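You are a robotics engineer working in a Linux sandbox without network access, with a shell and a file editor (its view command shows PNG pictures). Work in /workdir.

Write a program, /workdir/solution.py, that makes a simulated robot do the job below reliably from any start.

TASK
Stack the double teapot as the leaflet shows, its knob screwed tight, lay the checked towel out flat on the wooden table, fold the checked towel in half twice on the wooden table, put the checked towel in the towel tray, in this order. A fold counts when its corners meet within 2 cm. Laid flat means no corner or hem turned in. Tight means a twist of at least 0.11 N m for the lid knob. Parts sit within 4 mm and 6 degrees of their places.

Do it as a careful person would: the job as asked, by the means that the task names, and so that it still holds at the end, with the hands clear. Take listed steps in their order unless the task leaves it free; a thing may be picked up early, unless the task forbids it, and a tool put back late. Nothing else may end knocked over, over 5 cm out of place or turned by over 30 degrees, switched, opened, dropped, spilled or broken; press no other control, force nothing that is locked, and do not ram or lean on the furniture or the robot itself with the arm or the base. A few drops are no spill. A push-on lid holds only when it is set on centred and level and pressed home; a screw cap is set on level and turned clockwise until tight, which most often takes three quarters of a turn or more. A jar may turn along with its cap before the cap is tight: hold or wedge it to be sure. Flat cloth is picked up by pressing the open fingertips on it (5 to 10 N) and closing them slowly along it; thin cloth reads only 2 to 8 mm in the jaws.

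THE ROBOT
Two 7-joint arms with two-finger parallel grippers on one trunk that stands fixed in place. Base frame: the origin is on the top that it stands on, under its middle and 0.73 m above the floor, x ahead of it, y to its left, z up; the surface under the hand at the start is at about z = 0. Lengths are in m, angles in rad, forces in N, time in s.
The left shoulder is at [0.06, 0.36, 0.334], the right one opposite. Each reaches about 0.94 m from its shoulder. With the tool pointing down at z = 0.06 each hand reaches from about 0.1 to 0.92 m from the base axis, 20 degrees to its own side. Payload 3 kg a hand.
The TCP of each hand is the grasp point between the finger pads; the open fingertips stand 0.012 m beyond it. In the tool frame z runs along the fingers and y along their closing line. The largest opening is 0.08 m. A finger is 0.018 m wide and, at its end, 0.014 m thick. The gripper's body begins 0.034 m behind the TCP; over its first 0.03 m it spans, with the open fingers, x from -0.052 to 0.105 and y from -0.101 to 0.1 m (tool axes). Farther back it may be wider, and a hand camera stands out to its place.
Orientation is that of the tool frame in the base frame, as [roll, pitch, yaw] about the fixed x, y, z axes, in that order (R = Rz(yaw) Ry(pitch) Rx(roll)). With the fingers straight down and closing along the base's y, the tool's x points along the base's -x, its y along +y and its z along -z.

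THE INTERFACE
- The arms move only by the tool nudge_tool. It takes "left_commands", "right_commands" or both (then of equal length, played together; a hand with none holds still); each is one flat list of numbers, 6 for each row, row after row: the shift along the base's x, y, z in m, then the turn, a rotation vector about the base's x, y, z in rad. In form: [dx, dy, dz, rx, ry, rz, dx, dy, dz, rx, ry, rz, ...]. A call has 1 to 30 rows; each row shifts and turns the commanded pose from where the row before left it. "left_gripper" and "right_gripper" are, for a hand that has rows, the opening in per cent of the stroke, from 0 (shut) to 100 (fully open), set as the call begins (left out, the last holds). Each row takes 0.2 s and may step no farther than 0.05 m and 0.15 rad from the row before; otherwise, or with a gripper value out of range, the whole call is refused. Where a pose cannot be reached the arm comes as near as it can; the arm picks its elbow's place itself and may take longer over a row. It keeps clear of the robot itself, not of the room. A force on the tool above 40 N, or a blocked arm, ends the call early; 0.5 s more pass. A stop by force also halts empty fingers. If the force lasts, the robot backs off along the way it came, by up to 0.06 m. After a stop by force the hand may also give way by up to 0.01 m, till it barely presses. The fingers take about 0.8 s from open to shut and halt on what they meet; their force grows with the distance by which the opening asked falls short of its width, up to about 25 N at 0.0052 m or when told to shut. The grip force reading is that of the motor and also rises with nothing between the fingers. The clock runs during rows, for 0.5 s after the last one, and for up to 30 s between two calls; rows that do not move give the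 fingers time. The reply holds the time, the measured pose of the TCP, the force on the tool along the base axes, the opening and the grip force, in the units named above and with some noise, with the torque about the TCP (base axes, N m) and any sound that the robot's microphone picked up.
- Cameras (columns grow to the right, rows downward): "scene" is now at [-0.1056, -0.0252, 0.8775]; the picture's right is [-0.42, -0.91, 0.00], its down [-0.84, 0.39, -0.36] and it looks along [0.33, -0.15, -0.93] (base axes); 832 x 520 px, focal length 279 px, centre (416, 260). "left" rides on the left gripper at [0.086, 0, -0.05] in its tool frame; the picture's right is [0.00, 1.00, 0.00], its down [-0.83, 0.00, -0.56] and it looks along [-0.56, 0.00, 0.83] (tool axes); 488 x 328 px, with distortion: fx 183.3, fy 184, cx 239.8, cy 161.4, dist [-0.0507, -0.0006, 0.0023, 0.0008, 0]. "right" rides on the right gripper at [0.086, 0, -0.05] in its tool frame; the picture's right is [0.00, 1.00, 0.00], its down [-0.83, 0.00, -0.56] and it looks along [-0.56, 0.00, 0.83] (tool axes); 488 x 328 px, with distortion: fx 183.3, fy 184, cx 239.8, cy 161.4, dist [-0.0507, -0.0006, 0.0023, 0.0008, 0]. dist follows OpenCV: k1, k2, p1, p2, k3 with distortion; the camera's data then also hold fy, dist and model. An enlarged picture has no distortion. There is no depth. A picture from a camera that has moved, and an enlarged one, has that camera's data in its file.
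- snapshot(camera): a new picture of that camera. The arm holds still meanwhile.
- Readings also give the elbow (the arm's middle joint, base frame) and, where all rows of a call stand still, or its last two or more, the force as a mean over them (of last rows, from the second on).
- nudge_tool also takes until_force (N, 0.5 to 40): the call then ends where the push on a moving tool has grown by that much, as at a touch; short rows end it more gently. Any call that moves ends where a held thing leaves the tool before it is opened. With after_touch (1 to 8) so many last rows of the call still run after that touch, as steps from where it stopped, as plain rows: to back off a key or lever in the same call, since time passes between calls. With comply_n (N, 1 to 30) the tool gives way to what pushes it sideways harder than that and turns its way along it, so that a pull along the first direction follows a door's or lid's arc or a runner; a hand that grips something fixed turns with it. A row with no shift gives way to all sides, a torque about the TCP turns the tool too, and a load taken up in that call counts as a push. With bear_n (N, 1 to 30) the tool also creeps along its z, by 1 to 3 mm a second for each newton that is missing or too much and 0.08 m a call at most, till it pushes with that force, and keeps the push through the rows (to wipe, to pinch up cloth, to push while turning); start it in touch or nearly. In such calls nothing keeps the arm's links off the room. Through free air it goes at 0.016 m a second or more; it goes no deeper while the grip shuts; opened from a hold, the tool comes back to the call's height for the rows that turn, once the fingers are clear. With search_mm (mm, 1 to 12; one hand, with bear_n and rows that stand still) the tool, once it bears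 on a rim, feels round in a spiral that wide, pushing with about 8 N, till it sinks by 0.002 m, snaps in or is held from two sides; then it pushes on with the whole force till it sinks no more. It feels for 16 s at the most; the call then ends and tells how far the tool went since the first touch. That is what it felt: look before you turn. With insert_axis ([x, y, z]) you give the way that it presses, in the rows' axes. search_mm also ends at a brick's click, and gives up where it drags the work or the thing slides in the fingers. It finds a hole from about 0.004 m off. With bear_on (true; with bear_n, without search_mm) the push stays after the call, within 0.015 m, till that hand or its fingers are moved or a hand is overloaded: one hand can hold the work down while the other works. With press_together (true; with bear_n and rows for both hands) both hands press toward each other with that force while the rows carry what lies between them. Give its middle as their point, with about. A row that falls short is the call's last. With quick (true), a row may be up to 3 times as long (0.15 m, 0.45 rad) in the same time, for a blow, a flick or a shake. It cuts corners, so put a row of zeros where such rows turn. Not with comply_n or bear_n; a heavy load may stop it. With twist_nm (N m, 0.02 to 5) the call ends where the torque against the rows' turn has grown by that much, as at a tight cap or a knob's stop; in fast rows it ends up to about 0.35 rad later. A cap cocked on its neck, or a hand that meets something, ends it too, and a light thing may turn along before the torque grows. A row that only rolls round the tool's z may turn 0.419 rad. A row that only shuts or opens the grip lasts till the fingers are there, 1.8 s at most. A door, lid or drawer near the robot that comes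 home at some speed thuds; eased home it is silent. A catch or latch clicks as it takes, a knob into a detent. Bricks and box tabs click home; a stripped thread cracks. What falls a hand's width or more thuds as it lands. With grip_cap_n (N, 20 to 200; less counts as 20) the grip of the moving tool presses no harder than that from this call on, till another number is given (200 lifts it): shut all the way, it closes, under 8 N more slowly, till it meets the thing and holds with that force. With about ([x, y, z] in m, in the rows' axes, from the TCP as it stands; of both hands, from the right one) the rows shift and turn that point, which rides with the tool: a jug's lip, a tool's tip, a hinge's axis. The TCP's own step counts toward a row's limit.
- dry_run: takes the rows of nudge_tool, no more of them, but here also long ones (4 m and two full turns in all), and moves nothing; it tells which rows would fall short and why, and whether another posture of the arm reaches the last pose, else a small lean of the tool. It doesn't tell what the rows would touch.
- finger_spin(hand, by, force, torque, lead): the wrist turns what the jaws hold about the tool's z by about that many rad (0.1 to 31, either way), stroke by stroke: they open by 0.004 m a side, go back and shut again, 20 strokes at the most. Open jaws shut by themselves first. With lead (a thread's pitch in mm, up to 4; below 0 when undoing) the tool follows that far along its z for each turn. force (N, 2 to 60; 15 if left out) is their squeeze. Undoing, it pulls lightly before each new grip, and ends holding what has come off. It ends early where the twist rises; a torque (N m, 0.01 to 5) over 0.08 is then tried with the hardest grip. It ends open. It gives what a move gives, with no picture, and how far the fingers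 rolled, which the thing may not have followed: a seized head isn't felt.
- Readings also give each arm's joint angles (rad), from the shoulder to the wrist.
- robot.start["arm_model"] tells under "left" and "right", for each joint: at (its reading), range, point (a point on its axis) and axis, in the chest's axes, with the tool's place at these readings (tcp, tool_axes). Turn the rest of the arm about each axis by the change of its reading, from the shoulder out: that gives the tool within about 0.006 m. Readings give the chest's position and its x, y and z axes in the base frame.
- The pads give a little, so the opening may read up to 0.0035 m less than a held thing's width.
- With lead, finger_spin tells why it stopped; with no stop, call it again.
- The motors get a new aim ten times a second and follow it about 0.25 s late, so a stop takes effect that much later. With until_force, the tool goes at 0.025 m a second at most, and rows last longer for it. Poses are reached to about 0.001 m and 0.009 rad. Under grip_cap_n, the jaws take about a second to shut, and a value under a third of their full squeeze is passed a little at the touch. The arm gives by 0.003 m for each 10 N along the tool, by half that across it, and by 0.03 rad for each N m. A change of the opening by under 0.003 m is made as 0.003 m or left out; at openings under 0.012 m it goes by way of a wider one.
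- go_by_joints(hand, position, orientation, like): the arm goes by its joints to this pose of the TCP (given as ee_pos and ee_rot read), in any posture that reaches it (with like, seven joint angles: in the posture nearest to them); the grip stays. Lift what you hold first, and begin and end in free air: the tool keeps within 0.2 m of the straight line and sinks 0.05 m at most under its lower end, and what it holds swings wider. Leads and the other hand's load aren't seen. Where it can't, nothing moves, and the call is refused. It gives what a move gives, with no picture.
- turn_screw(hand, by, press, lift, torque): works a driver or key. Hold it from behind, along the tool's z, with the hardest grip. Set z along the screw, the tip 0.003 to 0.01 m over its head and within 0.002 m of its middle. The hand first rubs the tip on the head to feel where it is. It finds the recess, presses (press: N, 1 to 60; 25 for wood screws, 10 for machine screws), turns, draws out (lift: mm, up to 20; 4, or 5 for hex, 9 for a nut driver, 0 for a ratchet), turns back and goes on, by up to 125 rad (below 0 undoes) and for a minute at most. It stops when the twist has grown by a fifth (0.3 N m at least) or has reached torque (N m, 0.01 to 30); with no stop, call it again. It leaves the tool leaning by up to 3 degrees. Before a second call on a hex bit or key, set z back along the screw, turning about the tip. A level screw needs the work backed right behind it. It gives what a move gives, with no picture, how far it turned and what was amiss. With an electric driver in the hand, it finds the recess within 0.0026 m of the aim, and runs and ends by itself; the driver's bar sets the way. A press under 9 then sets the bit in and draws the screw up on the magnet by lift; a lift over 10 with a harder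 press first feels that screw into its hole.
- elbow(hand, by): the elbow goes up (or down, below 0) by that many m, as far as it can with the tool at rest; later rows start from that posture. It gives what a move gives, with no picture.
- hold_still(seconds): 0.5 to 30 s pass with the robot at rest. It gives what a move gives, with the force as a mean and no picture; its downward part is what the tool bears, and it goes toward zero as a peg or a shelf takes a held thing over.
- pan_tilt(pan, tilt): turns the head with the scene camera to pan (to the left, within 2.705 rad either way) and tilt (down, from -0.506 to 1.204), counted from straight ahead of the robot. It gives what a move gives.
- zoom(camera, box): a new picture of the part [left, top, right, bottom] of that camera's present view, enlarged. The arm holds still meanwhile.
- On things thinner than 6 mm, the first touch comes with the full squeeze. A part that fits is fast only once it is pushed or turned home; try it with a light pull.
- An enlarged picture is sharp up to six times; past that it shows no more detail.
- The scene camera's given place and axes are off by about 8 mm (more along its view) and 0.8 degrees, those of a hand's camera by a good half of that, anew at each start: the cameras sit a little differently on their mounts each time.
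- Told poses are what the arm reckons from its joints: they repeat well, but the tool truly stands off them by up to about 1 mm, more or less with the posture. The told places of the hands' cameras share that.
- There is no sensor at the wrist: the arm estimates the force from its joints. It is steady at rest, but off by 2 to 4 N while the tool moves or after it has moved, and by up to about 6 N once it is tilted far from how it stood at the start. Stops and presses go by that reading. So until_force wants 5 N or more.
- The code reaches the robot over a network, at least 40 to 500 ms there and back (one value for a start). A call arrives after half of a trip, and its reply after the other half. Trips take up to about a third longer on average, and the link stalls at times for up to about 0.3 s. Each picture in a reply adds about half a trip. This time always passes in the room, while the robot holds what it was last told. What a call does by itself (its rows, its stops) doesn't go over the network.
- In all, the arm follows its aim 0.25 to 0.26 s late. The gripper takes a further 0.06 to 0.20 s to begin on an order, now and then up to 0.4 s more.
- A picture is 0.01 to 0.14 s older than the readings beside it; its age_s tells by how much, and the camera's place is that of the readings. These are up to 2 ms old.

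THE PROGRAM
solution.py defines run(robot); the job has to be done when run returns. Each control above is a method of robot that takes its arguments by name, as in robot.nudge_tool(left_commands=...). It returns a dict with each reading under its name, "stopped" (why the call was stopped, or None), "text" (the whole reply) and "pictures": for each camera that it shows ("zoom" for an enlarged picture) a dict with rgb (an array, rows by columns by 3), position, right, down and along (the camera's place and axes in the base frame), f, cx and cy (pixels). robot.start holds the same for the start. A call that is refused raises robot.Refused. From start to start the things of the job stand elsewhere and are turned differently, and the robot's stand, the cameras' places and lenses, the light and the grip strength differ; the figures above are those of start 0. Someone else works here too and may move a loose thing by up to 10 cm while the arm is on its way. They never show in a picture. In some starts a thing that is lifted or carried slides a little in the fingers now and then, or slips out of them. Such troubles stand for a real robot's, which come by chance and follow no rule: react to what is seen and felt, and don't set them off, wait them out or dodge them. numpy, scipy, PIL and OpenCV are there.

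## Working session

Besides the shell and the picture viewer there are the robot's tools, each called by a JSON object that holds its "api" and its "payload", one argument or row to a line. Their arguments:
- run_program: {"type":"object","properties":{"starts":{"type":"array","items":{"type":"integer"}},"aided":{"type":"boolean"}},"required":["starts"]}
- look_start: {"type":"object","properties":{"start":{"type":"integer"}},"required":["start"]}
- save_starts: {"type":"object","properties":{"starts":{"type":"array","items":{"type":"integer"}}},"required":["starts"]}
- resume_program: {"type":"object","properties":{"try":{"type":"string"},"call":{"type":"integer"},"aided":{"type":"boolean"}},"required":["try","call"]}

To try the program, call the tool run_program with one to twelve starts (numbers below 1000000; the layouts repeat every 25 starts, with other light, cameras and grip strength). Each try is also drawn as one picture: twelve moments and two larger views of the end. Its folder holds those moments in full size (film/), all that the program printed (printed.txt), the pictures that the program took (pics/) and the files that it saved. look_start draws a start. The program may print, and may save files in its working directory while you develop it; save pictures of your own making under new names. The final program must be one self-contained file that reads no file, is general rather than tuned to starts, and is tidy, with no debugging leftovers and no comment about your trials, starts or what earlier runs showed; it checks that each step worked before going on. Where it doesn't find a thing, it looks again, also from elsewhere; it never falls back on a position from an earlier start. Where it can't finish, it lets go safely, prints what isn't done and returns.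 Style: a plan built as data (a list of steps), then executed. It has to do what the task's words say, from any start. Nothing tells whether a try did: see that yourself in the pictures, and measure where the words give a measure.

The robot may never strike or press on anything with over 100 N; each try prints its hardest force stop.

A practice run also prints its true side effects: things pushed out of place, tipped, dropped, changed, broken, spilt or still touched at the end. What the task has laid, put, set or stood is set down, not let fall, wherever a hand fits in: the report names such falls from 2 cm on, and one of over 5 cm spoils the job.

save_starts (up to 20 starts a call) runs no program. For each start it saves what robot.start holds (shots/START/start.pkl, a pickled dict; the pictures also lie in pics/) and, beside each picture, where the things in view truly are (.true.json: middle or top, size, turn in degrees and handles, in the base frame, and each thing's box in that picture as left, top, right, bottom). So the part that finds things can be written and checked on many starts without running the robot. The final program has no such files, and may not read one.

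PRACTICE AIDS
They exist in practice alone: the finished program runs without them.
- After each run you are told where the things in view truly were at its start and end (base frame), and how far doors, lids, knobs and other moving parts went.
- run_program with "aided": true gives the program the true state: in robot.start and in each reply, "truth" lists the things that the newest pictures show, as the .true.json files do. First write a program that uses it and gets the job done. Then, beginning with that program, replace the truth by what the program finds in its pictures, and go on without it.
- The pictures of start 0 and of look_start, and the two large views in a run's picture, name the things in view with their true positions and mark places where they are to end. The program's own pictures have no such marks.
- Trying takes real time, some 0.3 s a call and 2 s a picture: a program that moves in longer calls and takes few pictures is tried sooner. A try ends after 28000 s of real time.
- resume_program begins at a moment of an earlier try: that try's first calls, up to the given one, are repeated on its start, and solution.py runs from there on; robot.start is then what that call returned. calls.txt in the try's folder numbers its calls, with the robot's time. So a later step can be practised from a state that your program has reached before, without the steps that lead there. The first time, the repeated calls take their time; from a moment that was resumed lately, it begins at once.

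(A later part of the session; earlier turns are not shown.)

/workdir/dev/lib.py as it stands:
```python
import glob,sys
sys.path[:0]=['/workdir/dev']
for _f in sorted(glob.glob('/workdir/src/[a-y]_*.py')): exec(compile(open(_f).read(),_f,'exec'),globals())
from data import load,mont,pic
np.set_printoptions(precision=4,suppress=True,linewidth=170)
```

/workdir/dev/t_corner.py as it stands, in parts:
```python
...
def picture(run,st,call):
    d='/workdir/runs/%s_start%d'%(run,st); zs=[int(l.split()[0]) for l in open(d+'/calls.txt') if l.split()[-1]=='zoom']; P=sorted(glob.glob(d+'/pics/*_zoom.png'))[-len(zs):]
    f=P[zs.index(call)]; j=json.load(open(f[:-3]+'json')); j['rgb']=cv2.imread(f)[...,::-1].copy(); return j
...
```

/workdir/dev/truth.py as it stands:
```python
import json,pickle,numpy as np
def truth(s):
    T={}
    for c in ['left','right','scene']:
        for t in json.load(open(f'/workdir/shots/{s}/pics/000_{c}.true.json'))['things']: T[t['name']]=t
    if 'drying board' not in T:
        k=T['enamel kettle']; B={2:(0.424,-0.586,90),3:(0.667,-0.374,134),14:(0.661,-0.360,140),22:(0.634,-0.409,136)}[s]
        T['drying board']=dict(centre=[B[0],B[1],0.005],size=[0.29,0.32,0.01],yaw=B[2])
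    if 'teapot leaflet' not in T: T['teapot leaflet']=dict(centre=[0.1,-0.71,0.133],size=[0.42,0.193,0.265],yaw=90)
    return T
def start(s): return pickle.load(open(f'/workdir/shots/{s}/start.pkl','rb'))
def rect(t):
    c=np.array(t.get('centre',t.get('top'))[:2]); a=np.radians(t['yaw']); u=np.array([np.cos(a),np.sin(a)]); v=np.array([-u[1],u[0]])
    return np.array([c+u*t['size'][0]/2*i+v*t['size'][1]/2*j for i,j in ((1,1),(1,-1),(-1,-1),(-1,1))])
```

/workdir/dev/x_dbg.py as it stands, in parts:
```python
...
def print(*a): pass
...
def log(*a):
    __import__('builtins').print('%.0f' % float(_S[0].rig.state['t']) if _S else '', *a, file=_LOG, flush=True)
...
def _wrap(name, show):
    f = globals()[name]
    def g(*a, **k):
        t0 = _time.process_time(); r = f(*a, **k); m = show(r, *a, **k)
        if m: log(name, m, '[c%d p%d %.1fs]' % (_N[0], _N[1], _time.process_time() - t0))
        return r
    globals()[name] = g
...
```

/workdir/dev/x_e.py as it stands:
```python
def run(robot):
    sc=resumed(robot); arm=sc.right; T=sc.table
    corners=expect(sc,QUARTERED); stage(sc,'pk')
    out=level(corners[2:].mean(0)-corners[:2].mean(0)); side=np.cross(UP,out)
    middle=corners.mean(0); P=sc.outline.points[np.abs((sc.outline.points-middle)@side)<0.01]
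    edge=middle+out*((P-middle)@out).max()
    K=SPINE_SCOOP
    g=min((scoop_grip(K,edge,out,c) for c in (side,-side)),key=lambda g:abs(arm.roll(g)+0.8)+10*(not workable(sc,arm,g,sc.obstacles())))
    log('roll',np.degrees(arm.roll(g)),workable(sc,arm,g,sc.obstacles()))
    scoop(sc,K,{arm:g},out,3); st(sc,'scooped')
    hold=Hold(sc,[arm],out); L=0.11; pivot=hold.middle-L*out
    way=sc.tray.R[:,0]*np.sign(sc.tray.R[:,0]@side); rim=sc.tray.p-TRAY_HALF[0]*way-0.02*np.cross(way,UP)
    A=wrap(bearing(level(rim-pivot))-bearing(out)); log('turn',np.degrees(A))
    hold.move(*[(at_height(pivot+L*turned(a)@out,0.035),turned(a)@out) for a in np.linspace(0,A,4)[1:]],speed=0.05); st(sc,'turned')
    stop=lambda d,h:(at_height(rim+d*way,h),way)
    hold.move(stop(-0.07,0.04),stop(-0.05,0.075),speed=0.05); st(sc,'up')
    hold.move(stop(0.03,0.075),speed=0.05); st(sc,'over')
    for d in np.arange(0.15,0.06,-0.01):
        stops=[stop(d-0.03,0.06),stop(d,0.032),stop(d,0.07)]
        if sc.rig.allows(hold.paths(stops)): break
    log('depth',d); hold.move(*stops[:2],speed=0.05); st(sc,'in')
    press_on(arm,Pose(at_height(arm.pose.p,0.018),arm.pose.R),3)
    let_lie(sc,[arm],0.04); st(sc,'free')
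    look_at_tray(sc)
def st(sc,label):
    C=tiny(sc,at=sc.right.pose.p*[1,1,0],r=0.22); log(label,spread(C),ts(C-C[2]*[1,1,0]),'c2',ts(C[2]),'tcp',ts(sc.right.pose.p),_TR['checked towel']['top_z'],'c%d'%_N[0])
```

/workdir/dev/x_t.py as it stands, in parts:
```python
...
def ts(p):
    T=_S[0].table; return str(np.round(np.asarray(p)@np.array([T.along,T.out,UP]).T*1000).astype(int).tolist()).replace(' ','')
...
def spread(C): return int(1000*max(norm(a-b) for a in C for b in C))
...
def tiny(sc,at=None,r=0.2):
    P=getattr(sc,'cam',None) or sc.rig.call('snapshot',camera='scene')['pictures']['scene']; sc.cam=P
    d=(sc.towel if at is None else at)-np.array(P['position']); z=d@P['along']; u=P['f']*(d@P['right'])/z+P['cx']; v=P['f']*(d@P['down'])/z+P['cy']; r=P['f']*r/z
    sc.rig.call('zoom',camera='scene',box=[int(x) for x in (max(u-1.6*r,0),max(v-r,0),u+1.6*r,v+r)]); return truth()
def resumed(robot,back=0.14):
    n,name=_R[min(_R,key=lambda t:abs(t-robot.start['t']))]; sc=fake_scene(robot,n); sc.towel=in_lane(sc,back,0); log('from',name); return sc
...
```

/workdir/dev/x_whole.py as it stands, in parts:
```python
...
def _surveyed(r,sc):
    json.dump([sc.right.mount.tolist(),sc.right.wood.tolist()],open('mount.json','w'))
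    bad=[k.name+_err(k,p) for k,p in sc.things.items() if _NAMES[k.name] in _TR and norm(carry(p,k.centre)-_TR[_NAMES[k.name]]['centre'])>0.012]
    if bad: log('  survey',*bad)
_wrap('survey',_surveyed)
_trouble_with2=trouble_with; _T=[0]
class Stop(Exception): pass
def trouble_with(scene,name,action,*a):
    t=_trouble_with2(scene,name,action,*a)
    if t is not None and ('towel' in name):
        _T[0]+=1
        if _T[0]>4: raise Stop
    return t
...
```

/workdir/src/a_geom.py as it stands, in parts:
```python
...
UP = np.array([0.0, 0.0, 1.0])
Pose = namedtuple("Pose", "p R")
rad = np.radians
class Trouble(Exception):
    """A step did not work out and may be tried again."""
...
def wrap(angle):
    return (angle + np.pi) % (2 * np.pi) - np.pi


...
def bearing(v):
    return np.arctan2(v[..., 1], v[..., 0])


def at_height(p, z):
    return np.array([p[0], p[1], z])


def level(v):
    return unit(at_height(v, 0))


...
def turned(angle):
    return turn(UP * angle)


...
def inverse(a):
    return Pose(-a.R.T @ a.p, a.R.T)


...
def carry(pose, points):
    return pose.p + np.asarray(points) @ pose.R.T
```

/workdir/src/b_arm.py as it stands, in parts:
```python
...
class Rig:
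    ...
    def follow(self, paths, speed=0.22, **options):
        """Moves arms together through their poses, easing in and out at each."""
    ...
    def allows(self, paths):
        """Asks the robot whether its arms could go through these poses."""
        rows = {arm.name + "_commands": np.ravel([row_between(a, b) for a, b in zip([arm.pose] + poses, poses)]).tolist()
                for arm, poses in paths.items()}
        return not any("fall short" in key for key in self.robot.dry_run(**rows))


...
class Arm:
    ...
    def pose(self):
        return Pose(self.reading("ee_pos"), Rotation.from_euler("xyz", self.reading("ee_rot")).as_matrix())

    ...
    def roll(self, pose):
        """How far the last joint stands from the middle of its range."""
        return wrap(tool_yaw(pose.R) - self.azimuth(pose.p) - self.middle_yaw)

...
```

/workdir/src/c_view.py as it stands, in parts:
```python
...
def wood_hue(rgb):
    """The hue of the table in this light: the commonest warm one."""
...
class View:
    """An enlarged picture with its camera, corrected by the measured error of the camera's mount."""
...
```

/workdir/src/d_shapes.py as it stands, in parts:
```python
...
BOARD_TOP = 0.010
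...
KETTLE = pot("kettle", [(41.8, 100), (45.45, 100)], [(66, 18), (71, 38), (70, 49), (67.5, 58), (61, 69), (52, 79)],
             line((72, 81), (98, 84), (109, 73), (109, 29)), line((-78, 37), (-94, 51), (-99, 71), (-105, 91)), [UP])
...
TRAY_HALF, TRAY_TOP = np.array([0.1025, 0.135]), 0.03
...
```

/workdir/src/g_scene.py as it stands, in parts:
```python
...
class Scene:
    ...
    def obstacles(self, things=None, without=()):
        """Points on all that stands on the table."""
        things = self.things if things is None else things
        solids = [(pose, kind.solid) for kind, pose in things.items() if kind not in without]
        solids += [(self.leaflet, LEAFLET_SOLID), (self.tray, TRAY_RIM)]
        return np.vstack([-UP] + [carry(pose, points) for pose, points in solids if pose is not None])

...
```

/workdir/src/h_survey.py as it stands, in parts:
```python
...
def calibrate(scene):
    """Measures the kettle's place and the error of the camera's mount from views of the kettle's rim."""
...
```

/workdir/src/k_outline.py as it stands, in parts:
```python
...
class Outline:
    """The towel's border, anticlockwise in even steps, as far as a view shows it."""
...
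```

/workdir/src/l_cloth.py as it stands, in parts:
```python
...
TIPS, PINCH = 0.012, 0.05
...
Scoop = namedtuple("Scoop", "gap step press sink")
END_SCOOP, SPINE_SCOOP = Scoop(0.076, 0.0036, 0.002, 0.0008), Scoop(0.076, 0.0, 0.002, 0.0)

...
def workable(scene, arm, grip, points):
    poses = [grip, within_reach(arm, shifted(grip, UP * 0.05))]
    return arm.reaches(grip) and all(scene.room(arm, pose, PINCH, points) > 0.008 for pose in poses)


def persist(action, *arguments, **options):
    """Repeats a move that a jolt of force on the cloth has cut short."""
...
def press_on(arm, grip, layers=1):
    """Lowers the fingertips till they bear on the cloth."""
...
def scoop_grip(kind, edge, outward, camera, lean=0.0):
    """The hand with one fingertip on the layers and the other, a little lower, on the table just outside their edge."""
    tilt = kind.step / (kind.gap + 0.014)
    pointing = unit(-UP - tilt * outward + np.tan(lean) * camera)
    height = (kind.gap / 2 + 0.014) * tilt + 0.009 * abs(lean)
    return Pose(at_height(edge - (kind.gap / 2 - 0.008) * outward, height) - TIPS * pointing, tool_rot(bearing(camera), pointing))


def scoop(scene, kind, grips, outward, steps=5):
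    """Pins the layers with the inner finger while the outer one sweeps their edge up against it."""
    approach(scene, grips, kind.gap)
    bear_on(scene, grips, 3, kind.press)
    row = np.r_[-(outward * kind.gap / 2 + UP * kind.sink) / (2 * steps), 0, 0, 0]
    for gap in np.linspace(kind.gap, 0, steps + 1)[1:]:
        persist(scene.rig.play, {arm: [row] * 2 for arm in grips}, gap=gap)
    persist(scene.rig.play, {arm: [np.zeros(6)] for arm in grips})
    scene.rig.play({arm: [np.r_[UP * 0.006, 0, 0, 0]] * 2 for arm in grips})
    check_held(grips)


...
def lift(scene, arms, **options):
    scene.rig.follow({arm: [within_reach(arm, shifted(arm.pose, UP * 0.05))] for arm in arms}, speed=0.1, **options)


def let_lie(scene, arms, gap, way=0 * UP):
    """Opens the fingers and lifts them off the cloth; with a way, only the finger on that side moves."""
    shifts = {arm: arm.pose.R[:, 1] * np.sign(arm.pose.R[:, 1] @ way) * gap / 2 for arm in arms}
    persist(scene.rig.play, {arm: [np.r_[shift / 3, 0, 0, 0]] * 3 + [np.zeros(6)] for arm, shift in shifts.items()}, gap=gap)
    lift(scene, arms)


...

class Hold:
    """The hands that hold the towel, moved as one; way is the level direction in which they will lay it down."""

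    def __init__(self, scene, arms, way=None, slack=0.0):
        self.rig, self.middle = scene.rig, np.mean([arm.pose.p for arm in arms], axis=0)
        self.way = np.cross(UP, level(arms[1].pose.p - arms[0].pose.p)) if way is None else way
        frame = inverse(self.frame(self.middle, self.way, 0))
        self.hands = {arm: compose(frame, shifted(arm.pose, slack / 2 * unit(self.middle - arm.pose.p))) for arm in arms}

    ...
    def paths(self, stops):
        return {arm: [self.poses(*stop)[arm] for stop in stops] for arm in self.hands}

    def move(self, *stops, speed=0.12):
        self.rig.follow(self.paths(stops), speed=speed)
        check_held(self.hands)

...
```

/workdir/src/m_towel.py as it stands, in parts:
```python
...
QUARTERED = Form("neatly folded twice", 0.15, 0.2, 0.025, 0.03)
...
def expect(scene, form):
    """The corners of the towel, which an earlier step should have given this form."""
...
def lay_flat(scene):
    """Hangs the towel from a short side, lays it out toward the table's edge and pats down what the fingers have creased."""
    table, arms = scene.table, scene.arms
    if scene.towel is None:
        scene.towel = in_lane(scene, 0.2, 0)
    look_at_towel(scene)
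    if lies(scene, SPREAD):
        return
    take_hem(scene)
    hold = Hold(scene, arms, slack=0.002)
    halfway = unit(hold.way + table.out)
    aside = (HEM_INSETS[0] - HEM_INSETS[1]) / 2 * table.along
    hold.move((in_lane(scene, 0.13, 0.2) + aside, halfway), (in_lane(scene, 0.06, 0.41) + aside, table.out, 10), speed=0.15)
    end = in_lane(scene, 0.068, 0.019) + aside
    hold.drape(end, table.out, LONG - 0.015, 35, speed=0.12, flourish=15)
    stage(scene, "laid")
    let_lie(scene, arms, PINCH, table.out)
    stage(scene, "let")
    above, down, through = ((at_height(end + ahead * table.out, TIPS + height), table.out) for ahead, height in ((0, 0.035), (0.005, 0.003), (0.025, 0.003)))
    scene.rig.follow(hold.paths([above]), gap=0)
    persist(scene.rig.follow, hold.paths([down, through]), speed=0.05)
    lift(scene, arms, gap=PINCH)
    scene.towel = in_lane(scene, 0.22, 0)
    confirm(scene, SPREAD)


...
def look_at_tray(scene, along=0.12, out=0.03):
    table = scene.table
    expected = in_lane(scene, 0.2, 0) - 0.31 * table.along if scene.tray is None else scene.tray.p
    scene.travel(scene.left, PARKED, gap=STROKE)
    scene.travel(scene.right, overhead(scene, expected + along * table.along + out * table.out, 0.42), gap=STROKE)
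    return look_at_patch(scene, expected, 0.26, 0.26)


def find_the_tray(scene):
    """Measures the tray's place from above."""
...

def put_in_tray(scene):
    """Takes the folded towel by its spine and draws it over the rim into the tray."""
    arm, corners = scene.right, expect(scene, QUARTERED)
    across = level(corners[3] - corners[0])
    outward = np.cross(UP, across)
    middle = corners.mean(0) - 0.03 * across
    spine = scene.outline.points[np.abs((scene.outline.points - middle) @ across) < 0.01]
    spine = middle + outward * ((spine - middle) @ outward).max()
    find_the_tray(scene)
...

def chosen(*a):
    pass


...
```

{"api": "resume_program", "payload": {
  "try": "100_start31",
  "call": 299,
  "aided": true
}}

```text
start 31: the program crashed; ended at 574 s after 8 calls; force stops 2, the hardest at 46 N; side effects: tea lid is still touched; picture: runs/104_start31/film.png
truly, at the start (base frame, m): enamel kettle middle [0.559, -0.315, 0.06], turned 45.0 degrees; enamel teapot middle [0.746, -0.462, 0.045], turned 141.0 degrees; tea strainer middle [0.779, -0.324, 0.038], turned -160.0 degrees; teapot lid middle [0.716, -0.271, 0.03], turned 135.0 degrees; knob collar middle [0.638, -0.092, 0.004], turned 46.0 degrees; lid knob middle [0.743, -0.208, 0.01], turned -8.0 degrees; checked towel middle [0.325, -0.135, 0.01], its own corners [[0.512, -0.127, 0.001], [0.317, 0.065, 0.001], [0.323, -0.143, 0.013], [0.317, -0.34, 0.002]], 60% lying open; wooden table top [0.265, -0.251, 0.0], turned 135.0 degrees; towel tray top [0.171, 0.154, 0.004], turned 120.0 degrees; teapot leaflet middle [0.456, -0.608, 0.133], turned 137.0 degrees; drying board middle [0.622, -0.339, 0.005], turned 135.0 degrees
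truly, at the end (base frame, m): enamel kettle middle [0.557, -0.315, 0.06], turned 46.0 degrees; enamel teapot middle [0.56, -0.313, 0.142], turned 40.0 degrees; tea strainer middle [0.557, -0.316, 0.167], turned -7.0 degrees; teapot lid middle [0.558, -0.318, 0.207], turned 50.0 degrees; knob collar middle [0.558, -0.317, 0.213], turned -58.0 degrees; lid knob middle [0.558, -0.318, 0.227], turned -121.0 degrees; checked towel middle [0.426, -0.032, 0.005], its own corners [[0.395, -0.145, 0.011], [0.397, -0.144, 0.01], [0.394, -0.148, 0.001], [0.395, -0.136, 0.001]], 27% lying open; wooden table top [0.265, -0.251, 0.0], turned 135.0 degrees; towel tray top [0.171, 0.154, 0.004], turned 120.0 degrees; drying board middle [0.623, -0.339, 0.005], turned 135.0 degrees; teapot leaflet middle [0.456, -0.608, 0.133], turned 137.0 degrees
Traceback (most recent call last):
  File "solution.py", line 2103, in run
    sc=resumed(robot); arm=sc.right; T=sc.table
  File "solution.py", line 2040, in resumed
    n,name=_R[min(_R,key=lambda t:abs(t-robot.start['t']))]; sc=fake_scene(robot,n); sc.towel=in_lane(sc,back,0); log('from',name); return sc
                                                                ~~~~~~~~~~^^^^^^^^^
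  File "solution.py", line 2030, in fake_scene
    sc.travel(sc.left,PARKED,gap=STROKE); sc.travel(sc.right,overhead(sc,in_lane(sc,0.25,0)),gap=STROKE); look(sc.right); calibrate(sc)
                                                                                                                          ~~~~~~~~~^^^^
  File "solution.py", line 869, in calibrate
    scene.travel(arm, within_reach(arm, Pose(at_height(kettle.p, height) + R @ [x, y, 0], R)))
    ~~~~~~~~~~~~^^^^^^^^^^^^^^^^^^^^^^^^^^^^^^^^^^^^^^^^^^^^^^^^^^^^^^^^^^^^^^^^^^^^^^^^^^^^^^
  File "solution.py", line 821, in travel
    arm.go(*stops, **options)
    ~~~~~~^^^^^^^^^^^^^^^^^^^
  File "solution.py", line 250, in go
    return self.rig.follow({self: poses}, **options)
           ~~~~~~~~~~~~~~~^^^^^^^^^^^^^^^^^^^^^^^^^^
  File "solution.py", line 157, in follow
    self.play(rows, **options)
    ~~~~~~~~~^^^^^^^^^^^^^^^^^
  File "solution.py", line 145, in play
    raise Trouble(stopped)
<run_path>.Trouble: stopped in row 5 (right hand): the force on the tool passed its limit at 46 N (the readings are from after the stop); the commanded pose is now the measured one
```

```bash
cd /workdir && ./mk && cat > dev/t_mount.py <<'EOF'
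from t_corner import *
import lib,os,sys
from truth import truth
G=calibrate.__globals__
for d in sys.argv[1:]:
    run,st=d.split('_start'); st=int(st); k=truth(st%25)['enamel kettle']; calls=[int(l.split()[0]) for l in open('/workdir/runs/%s/calls.txt'%d) if l.split()[-1]=='zoom']
    wood=wood_hue(picture(run,st,calls[0])['rgb']); it=iter(calls[6:10])
    class A: mount=np.zeros(6); azimuth=lambda s,p:0
    class S: right=A(); things={KETTLE:Pose(at_height(k['centre'],BOARD_TOP),np.eye(3))}; travel=lambda s,*a:0
    G['look']=lambda a,p:View(picture(run,st,next(it)),np.zeros(6),wood); G['within_reach']=lambda a,p:p
    s=S(); calibrate(s); json.dump([s.right.mount.tolist(),wood.tolist()],open('/workdir/runs/%s/mount.json'%d,'w')); print(d,s.right.mount.round(4))
EOF
(cd dev; python t_mount.py 100_start31 100_start32 100_start33 100_start34 100_start37)
python - <<'EOF'
p='/workdir/dev/x_whole.py'; s=open(p).read()
s=s.replace("_wrap('survey',_surveyed)\n","")
s=s.replace("    t=_trouble_with2(scene,name,action,*a)\n","    t=_trouble_with2(scene,name,action,*a)\n    if t is None and name=='find the things': _surveyed(None,scene)\n")
open(p,'w').write(s)
EOF
./mx dev/x_whole.py
```

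```text
100_start31 [ 0.0035 -0.0002  0.0024  0.0005 -0.0037  0.0002]
100_start32 [ 0.0021  0.0007  0.0031  0.0048 -0.0044  0.0024]
100_start33 [-0.0005  0.0004  0.0054 -0.0026  0.0037 -0.0007]
100_start34 [-0.0051  0.0008  0.0092 -0.0018 -0.007  -0.0104]
100_start37 [ 0.0004 -0.0018  0.0139 -0.0043 -0.0084 -0.0044]
```

{"api": "resume_program", "payload": {
  "try": "100_start31",
  "call": 299,
  "aided": true
}}

```text
start 31: the program ran to its end; ended at 614 s after 35 calls; force stops 0; side effects: none; picture: runs/105_start31/film.png
truly, at the start (base frame, m): enamel kettle middle [0.559, -0.315, 0.06], turned 45.0 degrees; enamel teapot middle [0.746, -0.462, 0.045], turned 141.0 degrees; tea strainer middle [0.779, -0.324, 0.038], turned -160.0 degrees; teapot lid middle [0.716, -0.271, 0.03], turned 135.0 degrees; knob collar middle [0.638, -0.092, 0.004], turned 46.0 degrees; lid knob middle [0.743, -0.208, 0.01], turned -8.0 degrees; checked towel middle [0.325, -0.135, 0.01], its own corners [[0.512, -0.127, 0.001], [0.317, 0.065, 0.001], [0.323, -0.143, 0.013], [0.317, -0.34, 0.002]], 60% lying open; wooden table top [0.265, -0.251, 0.0], turned 135.0 degrees; towel tray top [0.171, 0.154, 0.004], turned 120.0 degrees; teapot leaflet middle [0.456, -0.608, 0.133], turned 137.0 degrees; drying board middle [0.622, -0.339, 0.005], turned 135.0 degrees
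truly, at the end (base frame, m): enamel kettle middle [0.559, -0.316, 0.06], turned 45.0 degrees; enamel teapot middle [0.562, -0.316, 0.142], turned 36.0 degrees; tea strainer middle [0.558, -0.319, 0.167], turned -12.0 degrees; teapot lid middle [0.557, -0.319, 0.207], turned 43.0 degrees; knob collar middle [0.557, -0.319, 0.213], turned -66.0 degrees; lid knob middle [0.557, -0.319, 0.227], turned -128.0 degrees; checked towel middle [0.166, 0.116, 0.014], its own corners [[0.256, 0.089, 0.057], [0.261, 0.097, 0.042], [0.264, 0.093, 0.044], [0.255, 0.088, 0.037]], 22% lying open; wooden table top [0.265, -0.251, 0.0], turned 135.0 degrees; towel tray top [0.171, 0.154, 0.004], turned 120.0 degrees; towel tray middle [0.171, 0.154, 0.015], turned 120.0 degrees
```

```bash
cd /workdir && cat runs/105_start31/log.txt; C=4 dev/last 8 0.65 105
```

```text
559 from 100:31:299
562   see 0.0307 [139 200 151 210] mis 10 c3 F2 13 [[1,-1,11],[2,1,10],[2,-4,1],[-5,5,1]] z33
562 roll 41.12434829577004 True
580   scoop r 3.6 (F5 z3.5)
580 scooped 12 [[-4,2,11],[-1,5,11],[0,0,1],[-8,9,1]] c2 [375,158,1] tcp [331,317,25] 0.06 c17
580 turn 104.33362870795338
587 turned 13 [[-1,-4,11],[-6,-1,12],[0,0,1],[-8,-8,1]] c2 [358,255,1] tcp [207,196,35] 0.07 c19
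591 up 12 [[-3,-3,11],[-7,0,11],[0,0,1],[-10,-7,1]] c2 [293,216,1] tcp [154,171,75] 0.108 c21
594 over 13 [[-2,-4,11],[-7,0,11],[0,0,1],[-11,-6,1]] c2 [226,226,1] tcp [77,192,75] 0.11 c23
594 depth 0.12999999999999998
600 in 15 [[-3,-7,50],[-5,1,38],[0,0,41],[-4,-9,35]] c2 [122,252,41] tcp [-20,218,32] 0.067 c28
607 free 20 [[-3,-8,57],[-5,1,42],[0,0,44],[-3,-10,37]] c2 [121,252,44] tcp [-20,218,70] 0.057 c32
```

View /workdir/pics/m0.png

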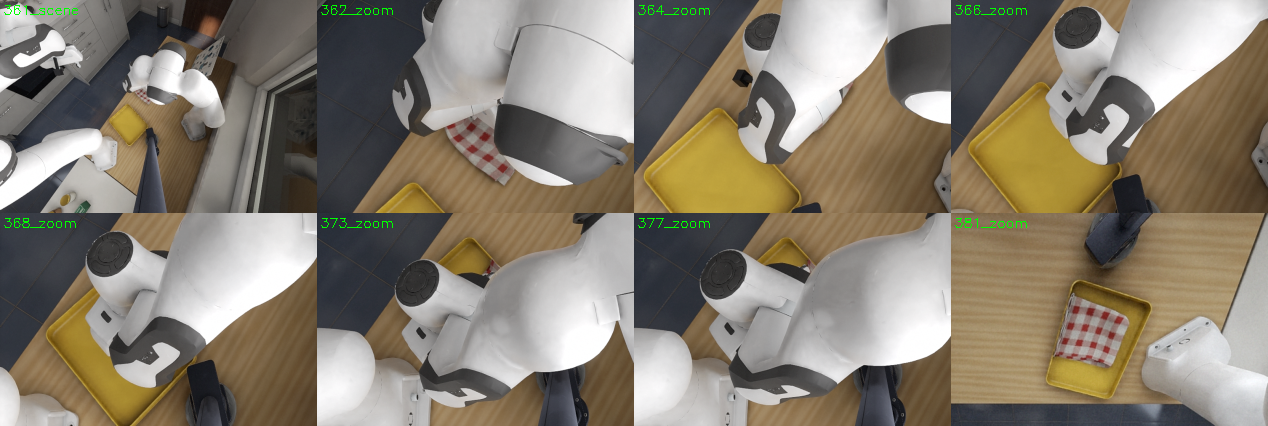

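```bash
cd /workdir
python - <<'EOF'
p='/workdir/dev/x_e.py'; s=open(p).read()
a=s.index("    way=sc.tray.R"); b=s.index("    press_on(arm,Pose")
s=s[:a]+'''    way=sc.tray.R[:,0]*np.sign(sc.tray.R[:,0]@side); fwd=np.cross(way,UP)
    stop=lambda x,y,h,a:(at_height(sc.tray.p-x*way+y*fwd,h),turned(rad(a))@fwd)
    A=wrap(bearing(level(stop(0.17,-0.06,0,0)[0]-pivot))-bearing(out)); log('turn',np.degrees(A))
    hold.move(*[(at_height(pivot+L*turned(a)@out,0.035),turned(a)@out) for a in np.linspace(0,A,4)[1:]],speed=0.05); st(sc,'turned')
    hold.move(stop(0.17,-0.07,0.06,95),stop(0.1,-0.08,0.115,85),speed=0.05); st(sc,'up')
    for x in np.arange(-0.05,0.02,0.01):
        stops=[stop(x,-0.05,0.115,70),stop(x,0.01,0.11,30),stop(x/2,0.05,0.07,0),stop(0,0.075,0.03,0)]
        if sc.rig.allows(hold.paths(stops)): break
    log('x',x,ts(sc.tray.p))
    for q in stops: hold.move(q,speed=0.05); st(sc,'in')
'''+s[b:]
s=s.replace("'c2',ts(C[2]),'tcp',ts(sc.right.pose.p)","'c2',tr(C[2]),'tcp',tr(sc.right.pose.p)")
s+='''def tr(p):
    sc=_S[0]; x=sc.tray.R[:,0]*np.sign(sc.tray.R[:,0]@sc.table.along); return (1000*(p-sc.tray.p)@np.array([x,np.cross(UP,x),UP]).T).round().astype(int).tolist()
'''
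open(p,'w').write(s)
EOF
./mx dev/x_whole.py
```

```text
(no output)
```

{"api": "resume_program", "payload": {
  "try": "100_start31",
  "call": 299,
  "aided": true
}}

```text
start 31: the program crashed; ended at 587 s after 18 calls; force stops 0; side effects: check towel is still touched; picture: runs/106_start31/film.png
truly, at the start (base frame, m): enamel kettle middle [0.559, -0.315, 0.06], turned 45.0 degrees; enamel teapot middle [0.746, -0.462, 0.045], turned 141.0 degrees; tea strainer middle [0.779, -0.324, 0.038], turned -160.0 degrees; teapot lid middle [0.716, -0.271, 0.03], turned 135.0 degrees; knob collar middle [0.638, -0.092, 0.004], turned 46.0 degrees; lid knob middle [0.743, -0.208, 0.01], turned -8.0 degrees; checked towel middle [0.325, -0.135, 0.01], its own corners [[0.512, -0.127, 0.001], [0.317, 0.065, 0.001], [0.323, -0.143, 0.013], [0.317, -0.34, 0.002]], 60% lying open; wooden table top [0.265, -0.251, 0.0], turned 135.0 degrees; towel tray top [0.171, 0.154, 0.004], turned 120.0 degrees; teapot leaflet middle [0.456, -0.608, 0.133], turned 137.0 degrees; drying board middle [0.622, -0.339, 0.005], turned 135.0 degrees
truly, at the end (base frame, m): enamel kettle middle [0.559, -0.316, 0.06], turned 45.0 degrees; enamel teapot middle [0.562, -0.316, 0.142], turned 36.0 degrees; checked towel middle [0.32, -0.064, 0.012], its own corners [[0.434, -0.055, 0.011], [0.432, -0.05, 0.012], [0.437, -0.052, 0.001], [0.425, -0.055, 0.001]], 23% lying open; wooden table top [0.265, -0.251, 0.0], turned 135.0 degrees; towel tray top [0.171, 0.154, 0.004], turned 120.0 degrees; towel tray middle [0.171, 0.154, 0.015], turned 120.0 degrees
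Traceback (most recent call last):
  File "solution.py", line 2116, in run
    hold.move(*[(at_height(pivot+L*turned(a)@out,0.035),turned(a)@out) for a in np.linspace(0,A,4)[1:]],speed=0.05); st(sc,'turned')
    ~~~~~~~~~^^^^^^^^^^^^^^^^^^^^^^^^^^^^^^^^^^^^^^^^^^^^^^^^^^^^^^^^^^^^^^^^^^^^^^^^^^^^^^^^^^^^^^^^^^^^^^^^^^^^^^
  File "solution.py", line 1597, in move
    self.rig.follow(self.paths(stops), speed=speed)
    ~~~~~~~~~~~~~~~^^^^^^^^^^^^^^^^^^^^^^^^^^^^^^^^
  File "solution.py", line 160, in follow
    raise Trouble("the %s arm falls short" % arm.name)
<run_path>.Trouble: the right arm falls short
```

```bash
cd /workdir && cat runs/106_start31/log.txt; C=1 dev/last 1 1 106
```

```text
559 from 100:31:299
562   see 0.0307 [139 200 151 210] mis 10 c3 F2 13 [[1,-1,11],[2,1,10],[2,-4,1],[-5,5,1]] z33
562 roll 41.12434829577004 True
580   scoop r 3.8 (F5 z3.7)
580 scooped 13 [[-3,1,11],[-1,5,12],[0,0,1],[-8,9,1]] c2 [374, 29, 1] tcp [286, 166, 25] 0.059 c17
580 turn 124.88790787843787
587    call 18  ['right(row 26: joint 3, 7 at its end (1 is at the shoulder); short by 0.009 m and'] [0.2751, -0.0316, 0.0368]
```

View /workdir/pics/m0.png

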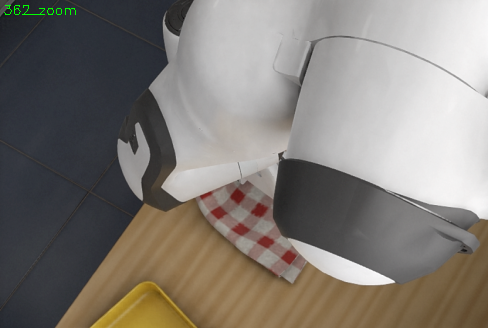

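```bash
cd /workdir && sed -i 's/0.035),turned(a)@out) for a in/0.035),turned(0.8*a)@out) for a in/' dev/x_e.py && ./mx dev/x_whole.py
```

```text
(no output)
```

{"api": "resume_program", "payload": {
  "try": "100_start31",
  "call": 299,
  "aided": true
}}

```text
start 31: the program ran to its end; ended at 621 s after 39 calls; force stops 0; side effects: none; picture: runs/107_start31/film.png
truly, at the start (base frame, m): enamel kettle middle [0.559, -0.315, 0.06], turned 45.0 degrees; enamel teapot middle [0.746, -0.462, 0.045], turned 141.0 degrees; tea strainer middle [0.779, -0.324, 0.038], turned -160.0 degrees; teapot lid middle [0.716, -0.271, 0.03], turned 135.0 degrees; knob collar middle [0.638, -0.092, 0.004], turned 46.0 degrees; lid knob middle [0.743, -0.208, 0.01], turned -8.0 degrees; checked towel middle [0.325, -0.135, 0.01], its own corners [[0.512, -0.127, 0.001], [0.317, 0.065, 0.001], [0.323, -0.143, 0.013], [0.317, -0.34, 0.002]], 60% lying open; wooden table top [0.265, -0.251, 0.0], turned 135.0 degrees; towel tray top [0.171, 0.154, 0.004], turned 120.0 degrees; teapot leaflet middle [0.456, -0.608, 0.133], turned 137.0 degrees; drying board middle [0.622, -0.339, 0.005], turned 135.0 degrees
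truly, at the end (base frame, m): enamel kettle middle [0.559, -0.316, 0.06], turned 45.0 degrees; enamel teapot middle [0.562, -0.316, 0.142], turned 36.0 degrees; tea strainer middle [0.558, -0.319, 0.167], turned -12.0 degrees; teapot lid middle [0.557, -0.319, 0.207], turned 43.0 degrees; knob collar middle [0.557, -0.319, 0.213], turned -66.0 degrees; lid knob middle [0.557, -0.319, 0.227], turned -128.0 degrees; checked towel middle [0.188, 0.157, 0.012], its own corners [[0.155, 0.062, 0.036], [0.173, 0.045, 0.015], [0.164, 0.04, 0.005], [0.159, 0.053, 0.005]], 24% lying open; wooden table top [0.265, -0.251, 0.0], turned 135.0 degrees; towel tray top [0.171, 0.154, 0.004], turned 120.0 degrees; towel tray middle [0.171, 0.154, 0.015], turned 120.0 degrees
```

```bash
cd /workdir && cat runs/107_start31/log.txt; C=1 dev/last 1 1 107
```

```text
559 from 100:31:299
562   see 0.0307 [141 201 151 210] mis 8 c3 F2 13 [[1,-1,11],[2,1,10],[2,-4,1],[-5,5,1]] z33
562 roll 40.8478906146421 True
580   scoop r 3.6 (F5 z3.6)
580 scooped 26 [[14,21,9],[2,5,9],[0,0,1],[-8,9,1]] c2 [380, 31, 1] tcp [287, 167, 26] 0.061 c17
580 turn 125.37531977970528
588 turned 26 [[-25,6,8],[-6,-1,9],[0,0,2],[-6,-11,1]] c2 [312, 115, 2] tcp [218, -17, 35] 0.07 c19
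593 up 26 [[-23,13,4],[-6,1,6],[0,0,2],[-8,-8,1]] c2 [185, 5, 2] tcp [100, -80, 115] 0.15 c21
593 x -0.04 [12,230,0]
599 in 30 [[-20,18,7],[-10,6,9],[0,0,5],[-9,-11,5]] c2 [70, 9, 5] tcp [-40, -50, 115] 0.149 c25
602 in 31 [[-5,26,9],[-4,10,10],[0,0,5],[-13,-4,6]] c2 [82, -7, 5] tcp [-40, 10, 110] 0.144 c27
605 in 33 [[4,26,21],[-1,11,15],[0,0,5],[-14,3,5]] c2 [94, -35, 5] tcp [-20, 51, 70] 0.103 c29
608 in 36 [[-9,16,36],[1,11,14],[0,0,5],[-13,5,5]] c2 [97, -52, 5] tcp [0, 74, 31] 0.064 c31
616 free 39 [[-22,9,36],[3,10,15],[0,0,5],[-13,6,5]] c2 [95, -63, 5] tcp [0, 74, 72] 0.056 c36
```

View /workdir/pics/m0.png

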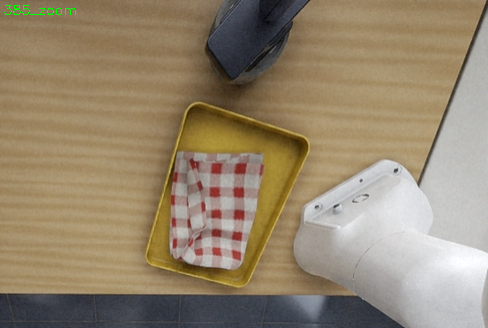

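```bash
cd /workdir && python - <<'EOF'
p='src/m_towel.py'; s=open(p).read()
a=s.index("def put_in_tray"); b=s.index("def chosen")
s=s[:a]+'''def in_tray(scene, x, y, height, angle=0.0):
    """A stop at a point of the tray (x toward the lane, y toward the table's edge), turned from its length by an angle in degrees."""
    across = scene.tray.R[:, 0] * np.sign(scene.tray.R[:, 0] @ scene.table.along)
    length = np.cross(UP, across)
    return at_height(scene.tray.p + x * across + y * length, height), turned(rad(angle)) @ length


def put_in_tray(scene):
    """Takes the folded towel by its first crease, draws it over the rim with its open end trailing and turns it to the tray's length."""
    arm, corners, points = scene.right, expect(scene, QUARTERED), scene.obstacles()
    middle, outward = corners.mean(0), level(corners[2] + corners[3] - corners[0] - corners[1])
    aside = np.cross(UP, outward)
    crease = scene.outline.points[np.abs((scene.outline.points - middle) @ aside) < 0.01]
    crease = middle + outward * ((crease - middle) @ outward).max()
    find_the_tray(scene)
    grips = [scoop_grip(CREASE_SCOOP, crease, outward, camera) for camera in (aside, -aside)]
    scoop(scene, CREASE_SCOOP, {arm: min(grips, key=lambda grip: abs(arm.roll(grip) + rad(25)) + 9 * (not workable(scene, arm, grip, points)))}, outward)
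    stage(scene, "scooped")
    hold = Hold(scene, [arm], outward)
    tail, entry = hold.middle - 0.11 * outward, in_tray(scene, 0.17, -0.05, 0.06, 85)
    swings = np.linspace(0, wrap(bearing(entry[0] - tail) - bearing(outward)), 4)[1:]
    hold.move(*[(at_height(tail + 0.11 * turned(angle) @ outward, 0.035), turned(0.75 * angle) @ outward) for angle in swings],
              entry, in_tray(scene, 0.1, -0.06, 0.115, 80), speed=0.05)
    stage(scene, "up")
    for x in np.arange(-0.05, 0.021, 0.01):
        rest = max(x, -0.025)
        stops = [in_tray(scene, *stop) for stop in ((x, -0.05, 0.12, 70), (x, -0.01, 0.12, 25), (rest, 0.02, 0.08), (rest, 0.05, 0.03))]
        if scene.rig.allows(hold.paths(stops)):
            break
    hold.move(*stops, speed=0.05)
    stage(scene, "in %.2f" % x)
    let_lie(scene, [arm], 0.03, stops[-1][1])
    stage(scene, "let")
    smooth(scene, hold, [in_tray(scene, max(x, 0), y, height) for y, height in ((0.02, 0.085), (0.02, TIPS + 0.018), (0.09, TIPS + 0.018))])
    scene.towel = scene.tray.p
    scene.outline = Outline(look_at_tray(scene), scene.tray.p, 0.2)
    stage(scene, "free")
    if (np.abs(carry(inverse(scene.tray), scene.outline.points)[:, :2]) > TRAY_HALF + 0.008).any():
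        raise Trouble("the towel is not wholly in the tray")


'''+s[b:]
s=s.replace('''    above, down, through = ((at_height(end + ahead * table.out, TIPS + height), table.out) for ahead, height in ((0, 0.035), (0.005, 0.003), (0.025, 0.003)))
    scene.rig.follow(hold.paths([above]), gap=0)
    persist(scene.rig.follow, hold.paths([down, through]), speed=0.05)
    lift(scene, arms, gap=PINCH)
''','''    smooth(scene, hold, [(at_height(end + ahead * table.out, TIPS + height), table.out) for ahead, height in ((0, 0.035), (0.005, 0.003), (0.025, 0.003))])
''')
open(p,'w').write(s)
p='src/l_cloth.py'; s=open(p).read()
s=s.replace("END_SCOOP, SPINE_SCOOP =","END_SCOOP, CREASE_SCOOP =")
s=s.replace("def scoop(scene, kind, grips, outward, steps=5):","def scoop(scene, kind, grips, outward):")
s=s.replace('''    row = np.r_[-(outward * kind.gap / 2 + UP * kind.sink) / (2 * steps), 0, 0, 0]
    for gap in np.linspace(kind.gap, 0, steps + 1)[1:]:
        persist(scene.rig.play, {arm: [row] * 2 for arm in grips}, gap=gap)
''','''    gaps = np.r_[np.linspace(kind.gap, 0.013, 11), 0]
    for before, gap in zip(gaps, gaps[1:]):
        row = np.r_[(outward / 2 + UP * kind.sink / kind.gap) * (gap - before), 0, 0, 0]
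        persist(scene.rig.play, {arm: [row] for arm in grips}, gap=gap)
''')
s=s.replace('''class Hold:''','''def smooth(scene, hold, stops):
    """Strokes over the cloth with shut fingers, from the first stop on."""
    scene.rig.follow(hold.paths(stops[:1]), gap=0)
    persist(scene.rig.follow, hold.paths(stops[1:]), speed=0.05)
    lift(scene, hold.hands, gap=PINCH)


class Hold:''')
open(p,'w').write(s)
EOF
cat > dev/x_tr.py <<'EOF'
def tr(p):
    sc=_S[0]; x=sc.tray.R[:,0]*np.sign(sc.tray.R[:,0]@sc.table.along); return str((1000*(p-sc.tray.p)@np.array([x,np.cross(UP,x),UP]).T).round().astype(int).tolist()).replace(' ','')
def stage(sc,label):
    C=tiny(sc,at=sc.right.pose.p*[1,1,0],r=0.22); log(label,spread(C),ts(C-C[2]*[1,1,0]),'c2',tr(C[2]),'tcp',tr(sc.right.pose.p),_TR['checked towel']['top_z'])
EOF
cat > dev/x_e.py <<'EOF'
def run(robot):
    sc=resumed(robot); trouble_with(sc,'put',put_in_tray); look_at_tray(sc)
EOF
./mx dev/x_whole.py dev/x_tr.py
```

```text
(no output)
```

{"api": "resume_program", "payload": {
  "try": "100_start31",
  "call": 299,
  "aided": true
}}

```text
start 31: the program ran to its end; ended at 639 s after 47 calls; force stops 0; side effects: none; picture: runs/108_start31/film.png
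truly, at the start (base frame, m): enamel kettle middle [0.559, -0.315, 0.06], turned 45.0 degrees; enamel teapot middle [0.746, -0.462, 0.045], turned 141.0 degrees; tea strainer middle [0.779, -0.324, 0.038], turned -160.0 degrees; teapot lid middle [0.716, -0.271, 0.03], turned 135.0 degrees; knob collar middle [0.638, -0.092, 0.004], turned 46.0 degrees; lid knob middle [0.743, -0.208, 0.01], turned -8.0 degrees; checked towel middle [0.325, -0.135, 0.01], its own corners [[0.512, -0.127, 0.001], [0.317, 0.065, 0.001], [0.323, -0.143, 0.013], [0.317, -0.34, 0.002]], 60% lying open; wooden table top [0.265, -0.251, 0.0], turned 135.0 degrees; towel tray top [0.171, 0.154, 0.004], turned 120.0 degrees; teapot leaflet middle [0.456, -0.608, 0.133], turned 137.0 degrees; drying board middle [0.622, -0.339, 0.005], turned 135.0 degrees
truly, at the end (base frame, m): enamel kettle middle [0.559, -0.316, 0.06], turned 45.0 degrees; enamel teapot middle [0.562, -0.316, 0.142], turned 36.0 degrees; tea strainer middle [0.558, -0.319, 0.167], turned -12.0 degrees; teapot lid middle [0.557, -0.319, 0.207], turned 43.0 degrees; knob collar middle [0.557, -0.319, 0.213], turned -66.0 degrees; lid knob middle [0.557, -0.319, 0.227], turned -128.0 degrees; checked towel middle [0.19, 0.189, 0.014], its own corners [[0.203, 0.079, 0.013], [0.198, 0.088, 0.01], [0.19, 0.08, 0.005], [0.187, 0.093, 0.005]], 24% lying open; wooden table top [0.265, -0.251, 0.0], turned 135.0 degrees; towel tray top [0.171, 0.154, 0.004], turned 120.0 degrees; towel tray middle [0.171, 0.154, 0.015], turned 120.0 degrees
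```

```bash
cd /workdir && cat runs/108_start31/log.txt; C=1 dev/last 1 1 108
```

```text
559 from 100:31:299
562   see 0.0307 [139 200 151 210] mis 10 c3 F2 13 [[1,-1,11],[2,1,10],[2,-4,1],[-5,5,1]] z33
596   scoop r 4.8 (F5 z3.5)
596 spine 13 [[-2,6,11],[0,7,12],[0,0,1],[-7,10,1]] c2 [367,29,1] tcp [283,163,25] 0.059
596 scooped 13 [[-2,6,11],[0,7,12],[0,0,1],[-7,10,1]] c2 [367,29,1] tcp [283,163,25] 0.059
608 up 12 [[-9,-1,6],[-8,2,4],[0,0,2],[-11,-6,1]] c2 [185,14,2] tcp [100,-60,116] 0.149
619 in -0.05 17 [[-5,15,13],[-3,11,12],[0,0,5],[-12,5,5]] c2 [68,-25,5] tcp [-26,50,30] 0.064
623 let 17 [[-4,15,13],[-1,11,11],[0,0,5],[-12,5,5]] c2 [67,-26,5] tcp [-25,65,80] 0.057
635 free 22 [[10,8,13],[0,11,10],[0,0,5],[-11,7,5]] c2 [72,-26,5] tcp [115,32,420] 0.045
635 TROUBLE put | the towel is not wholly in the tray c0-44
```

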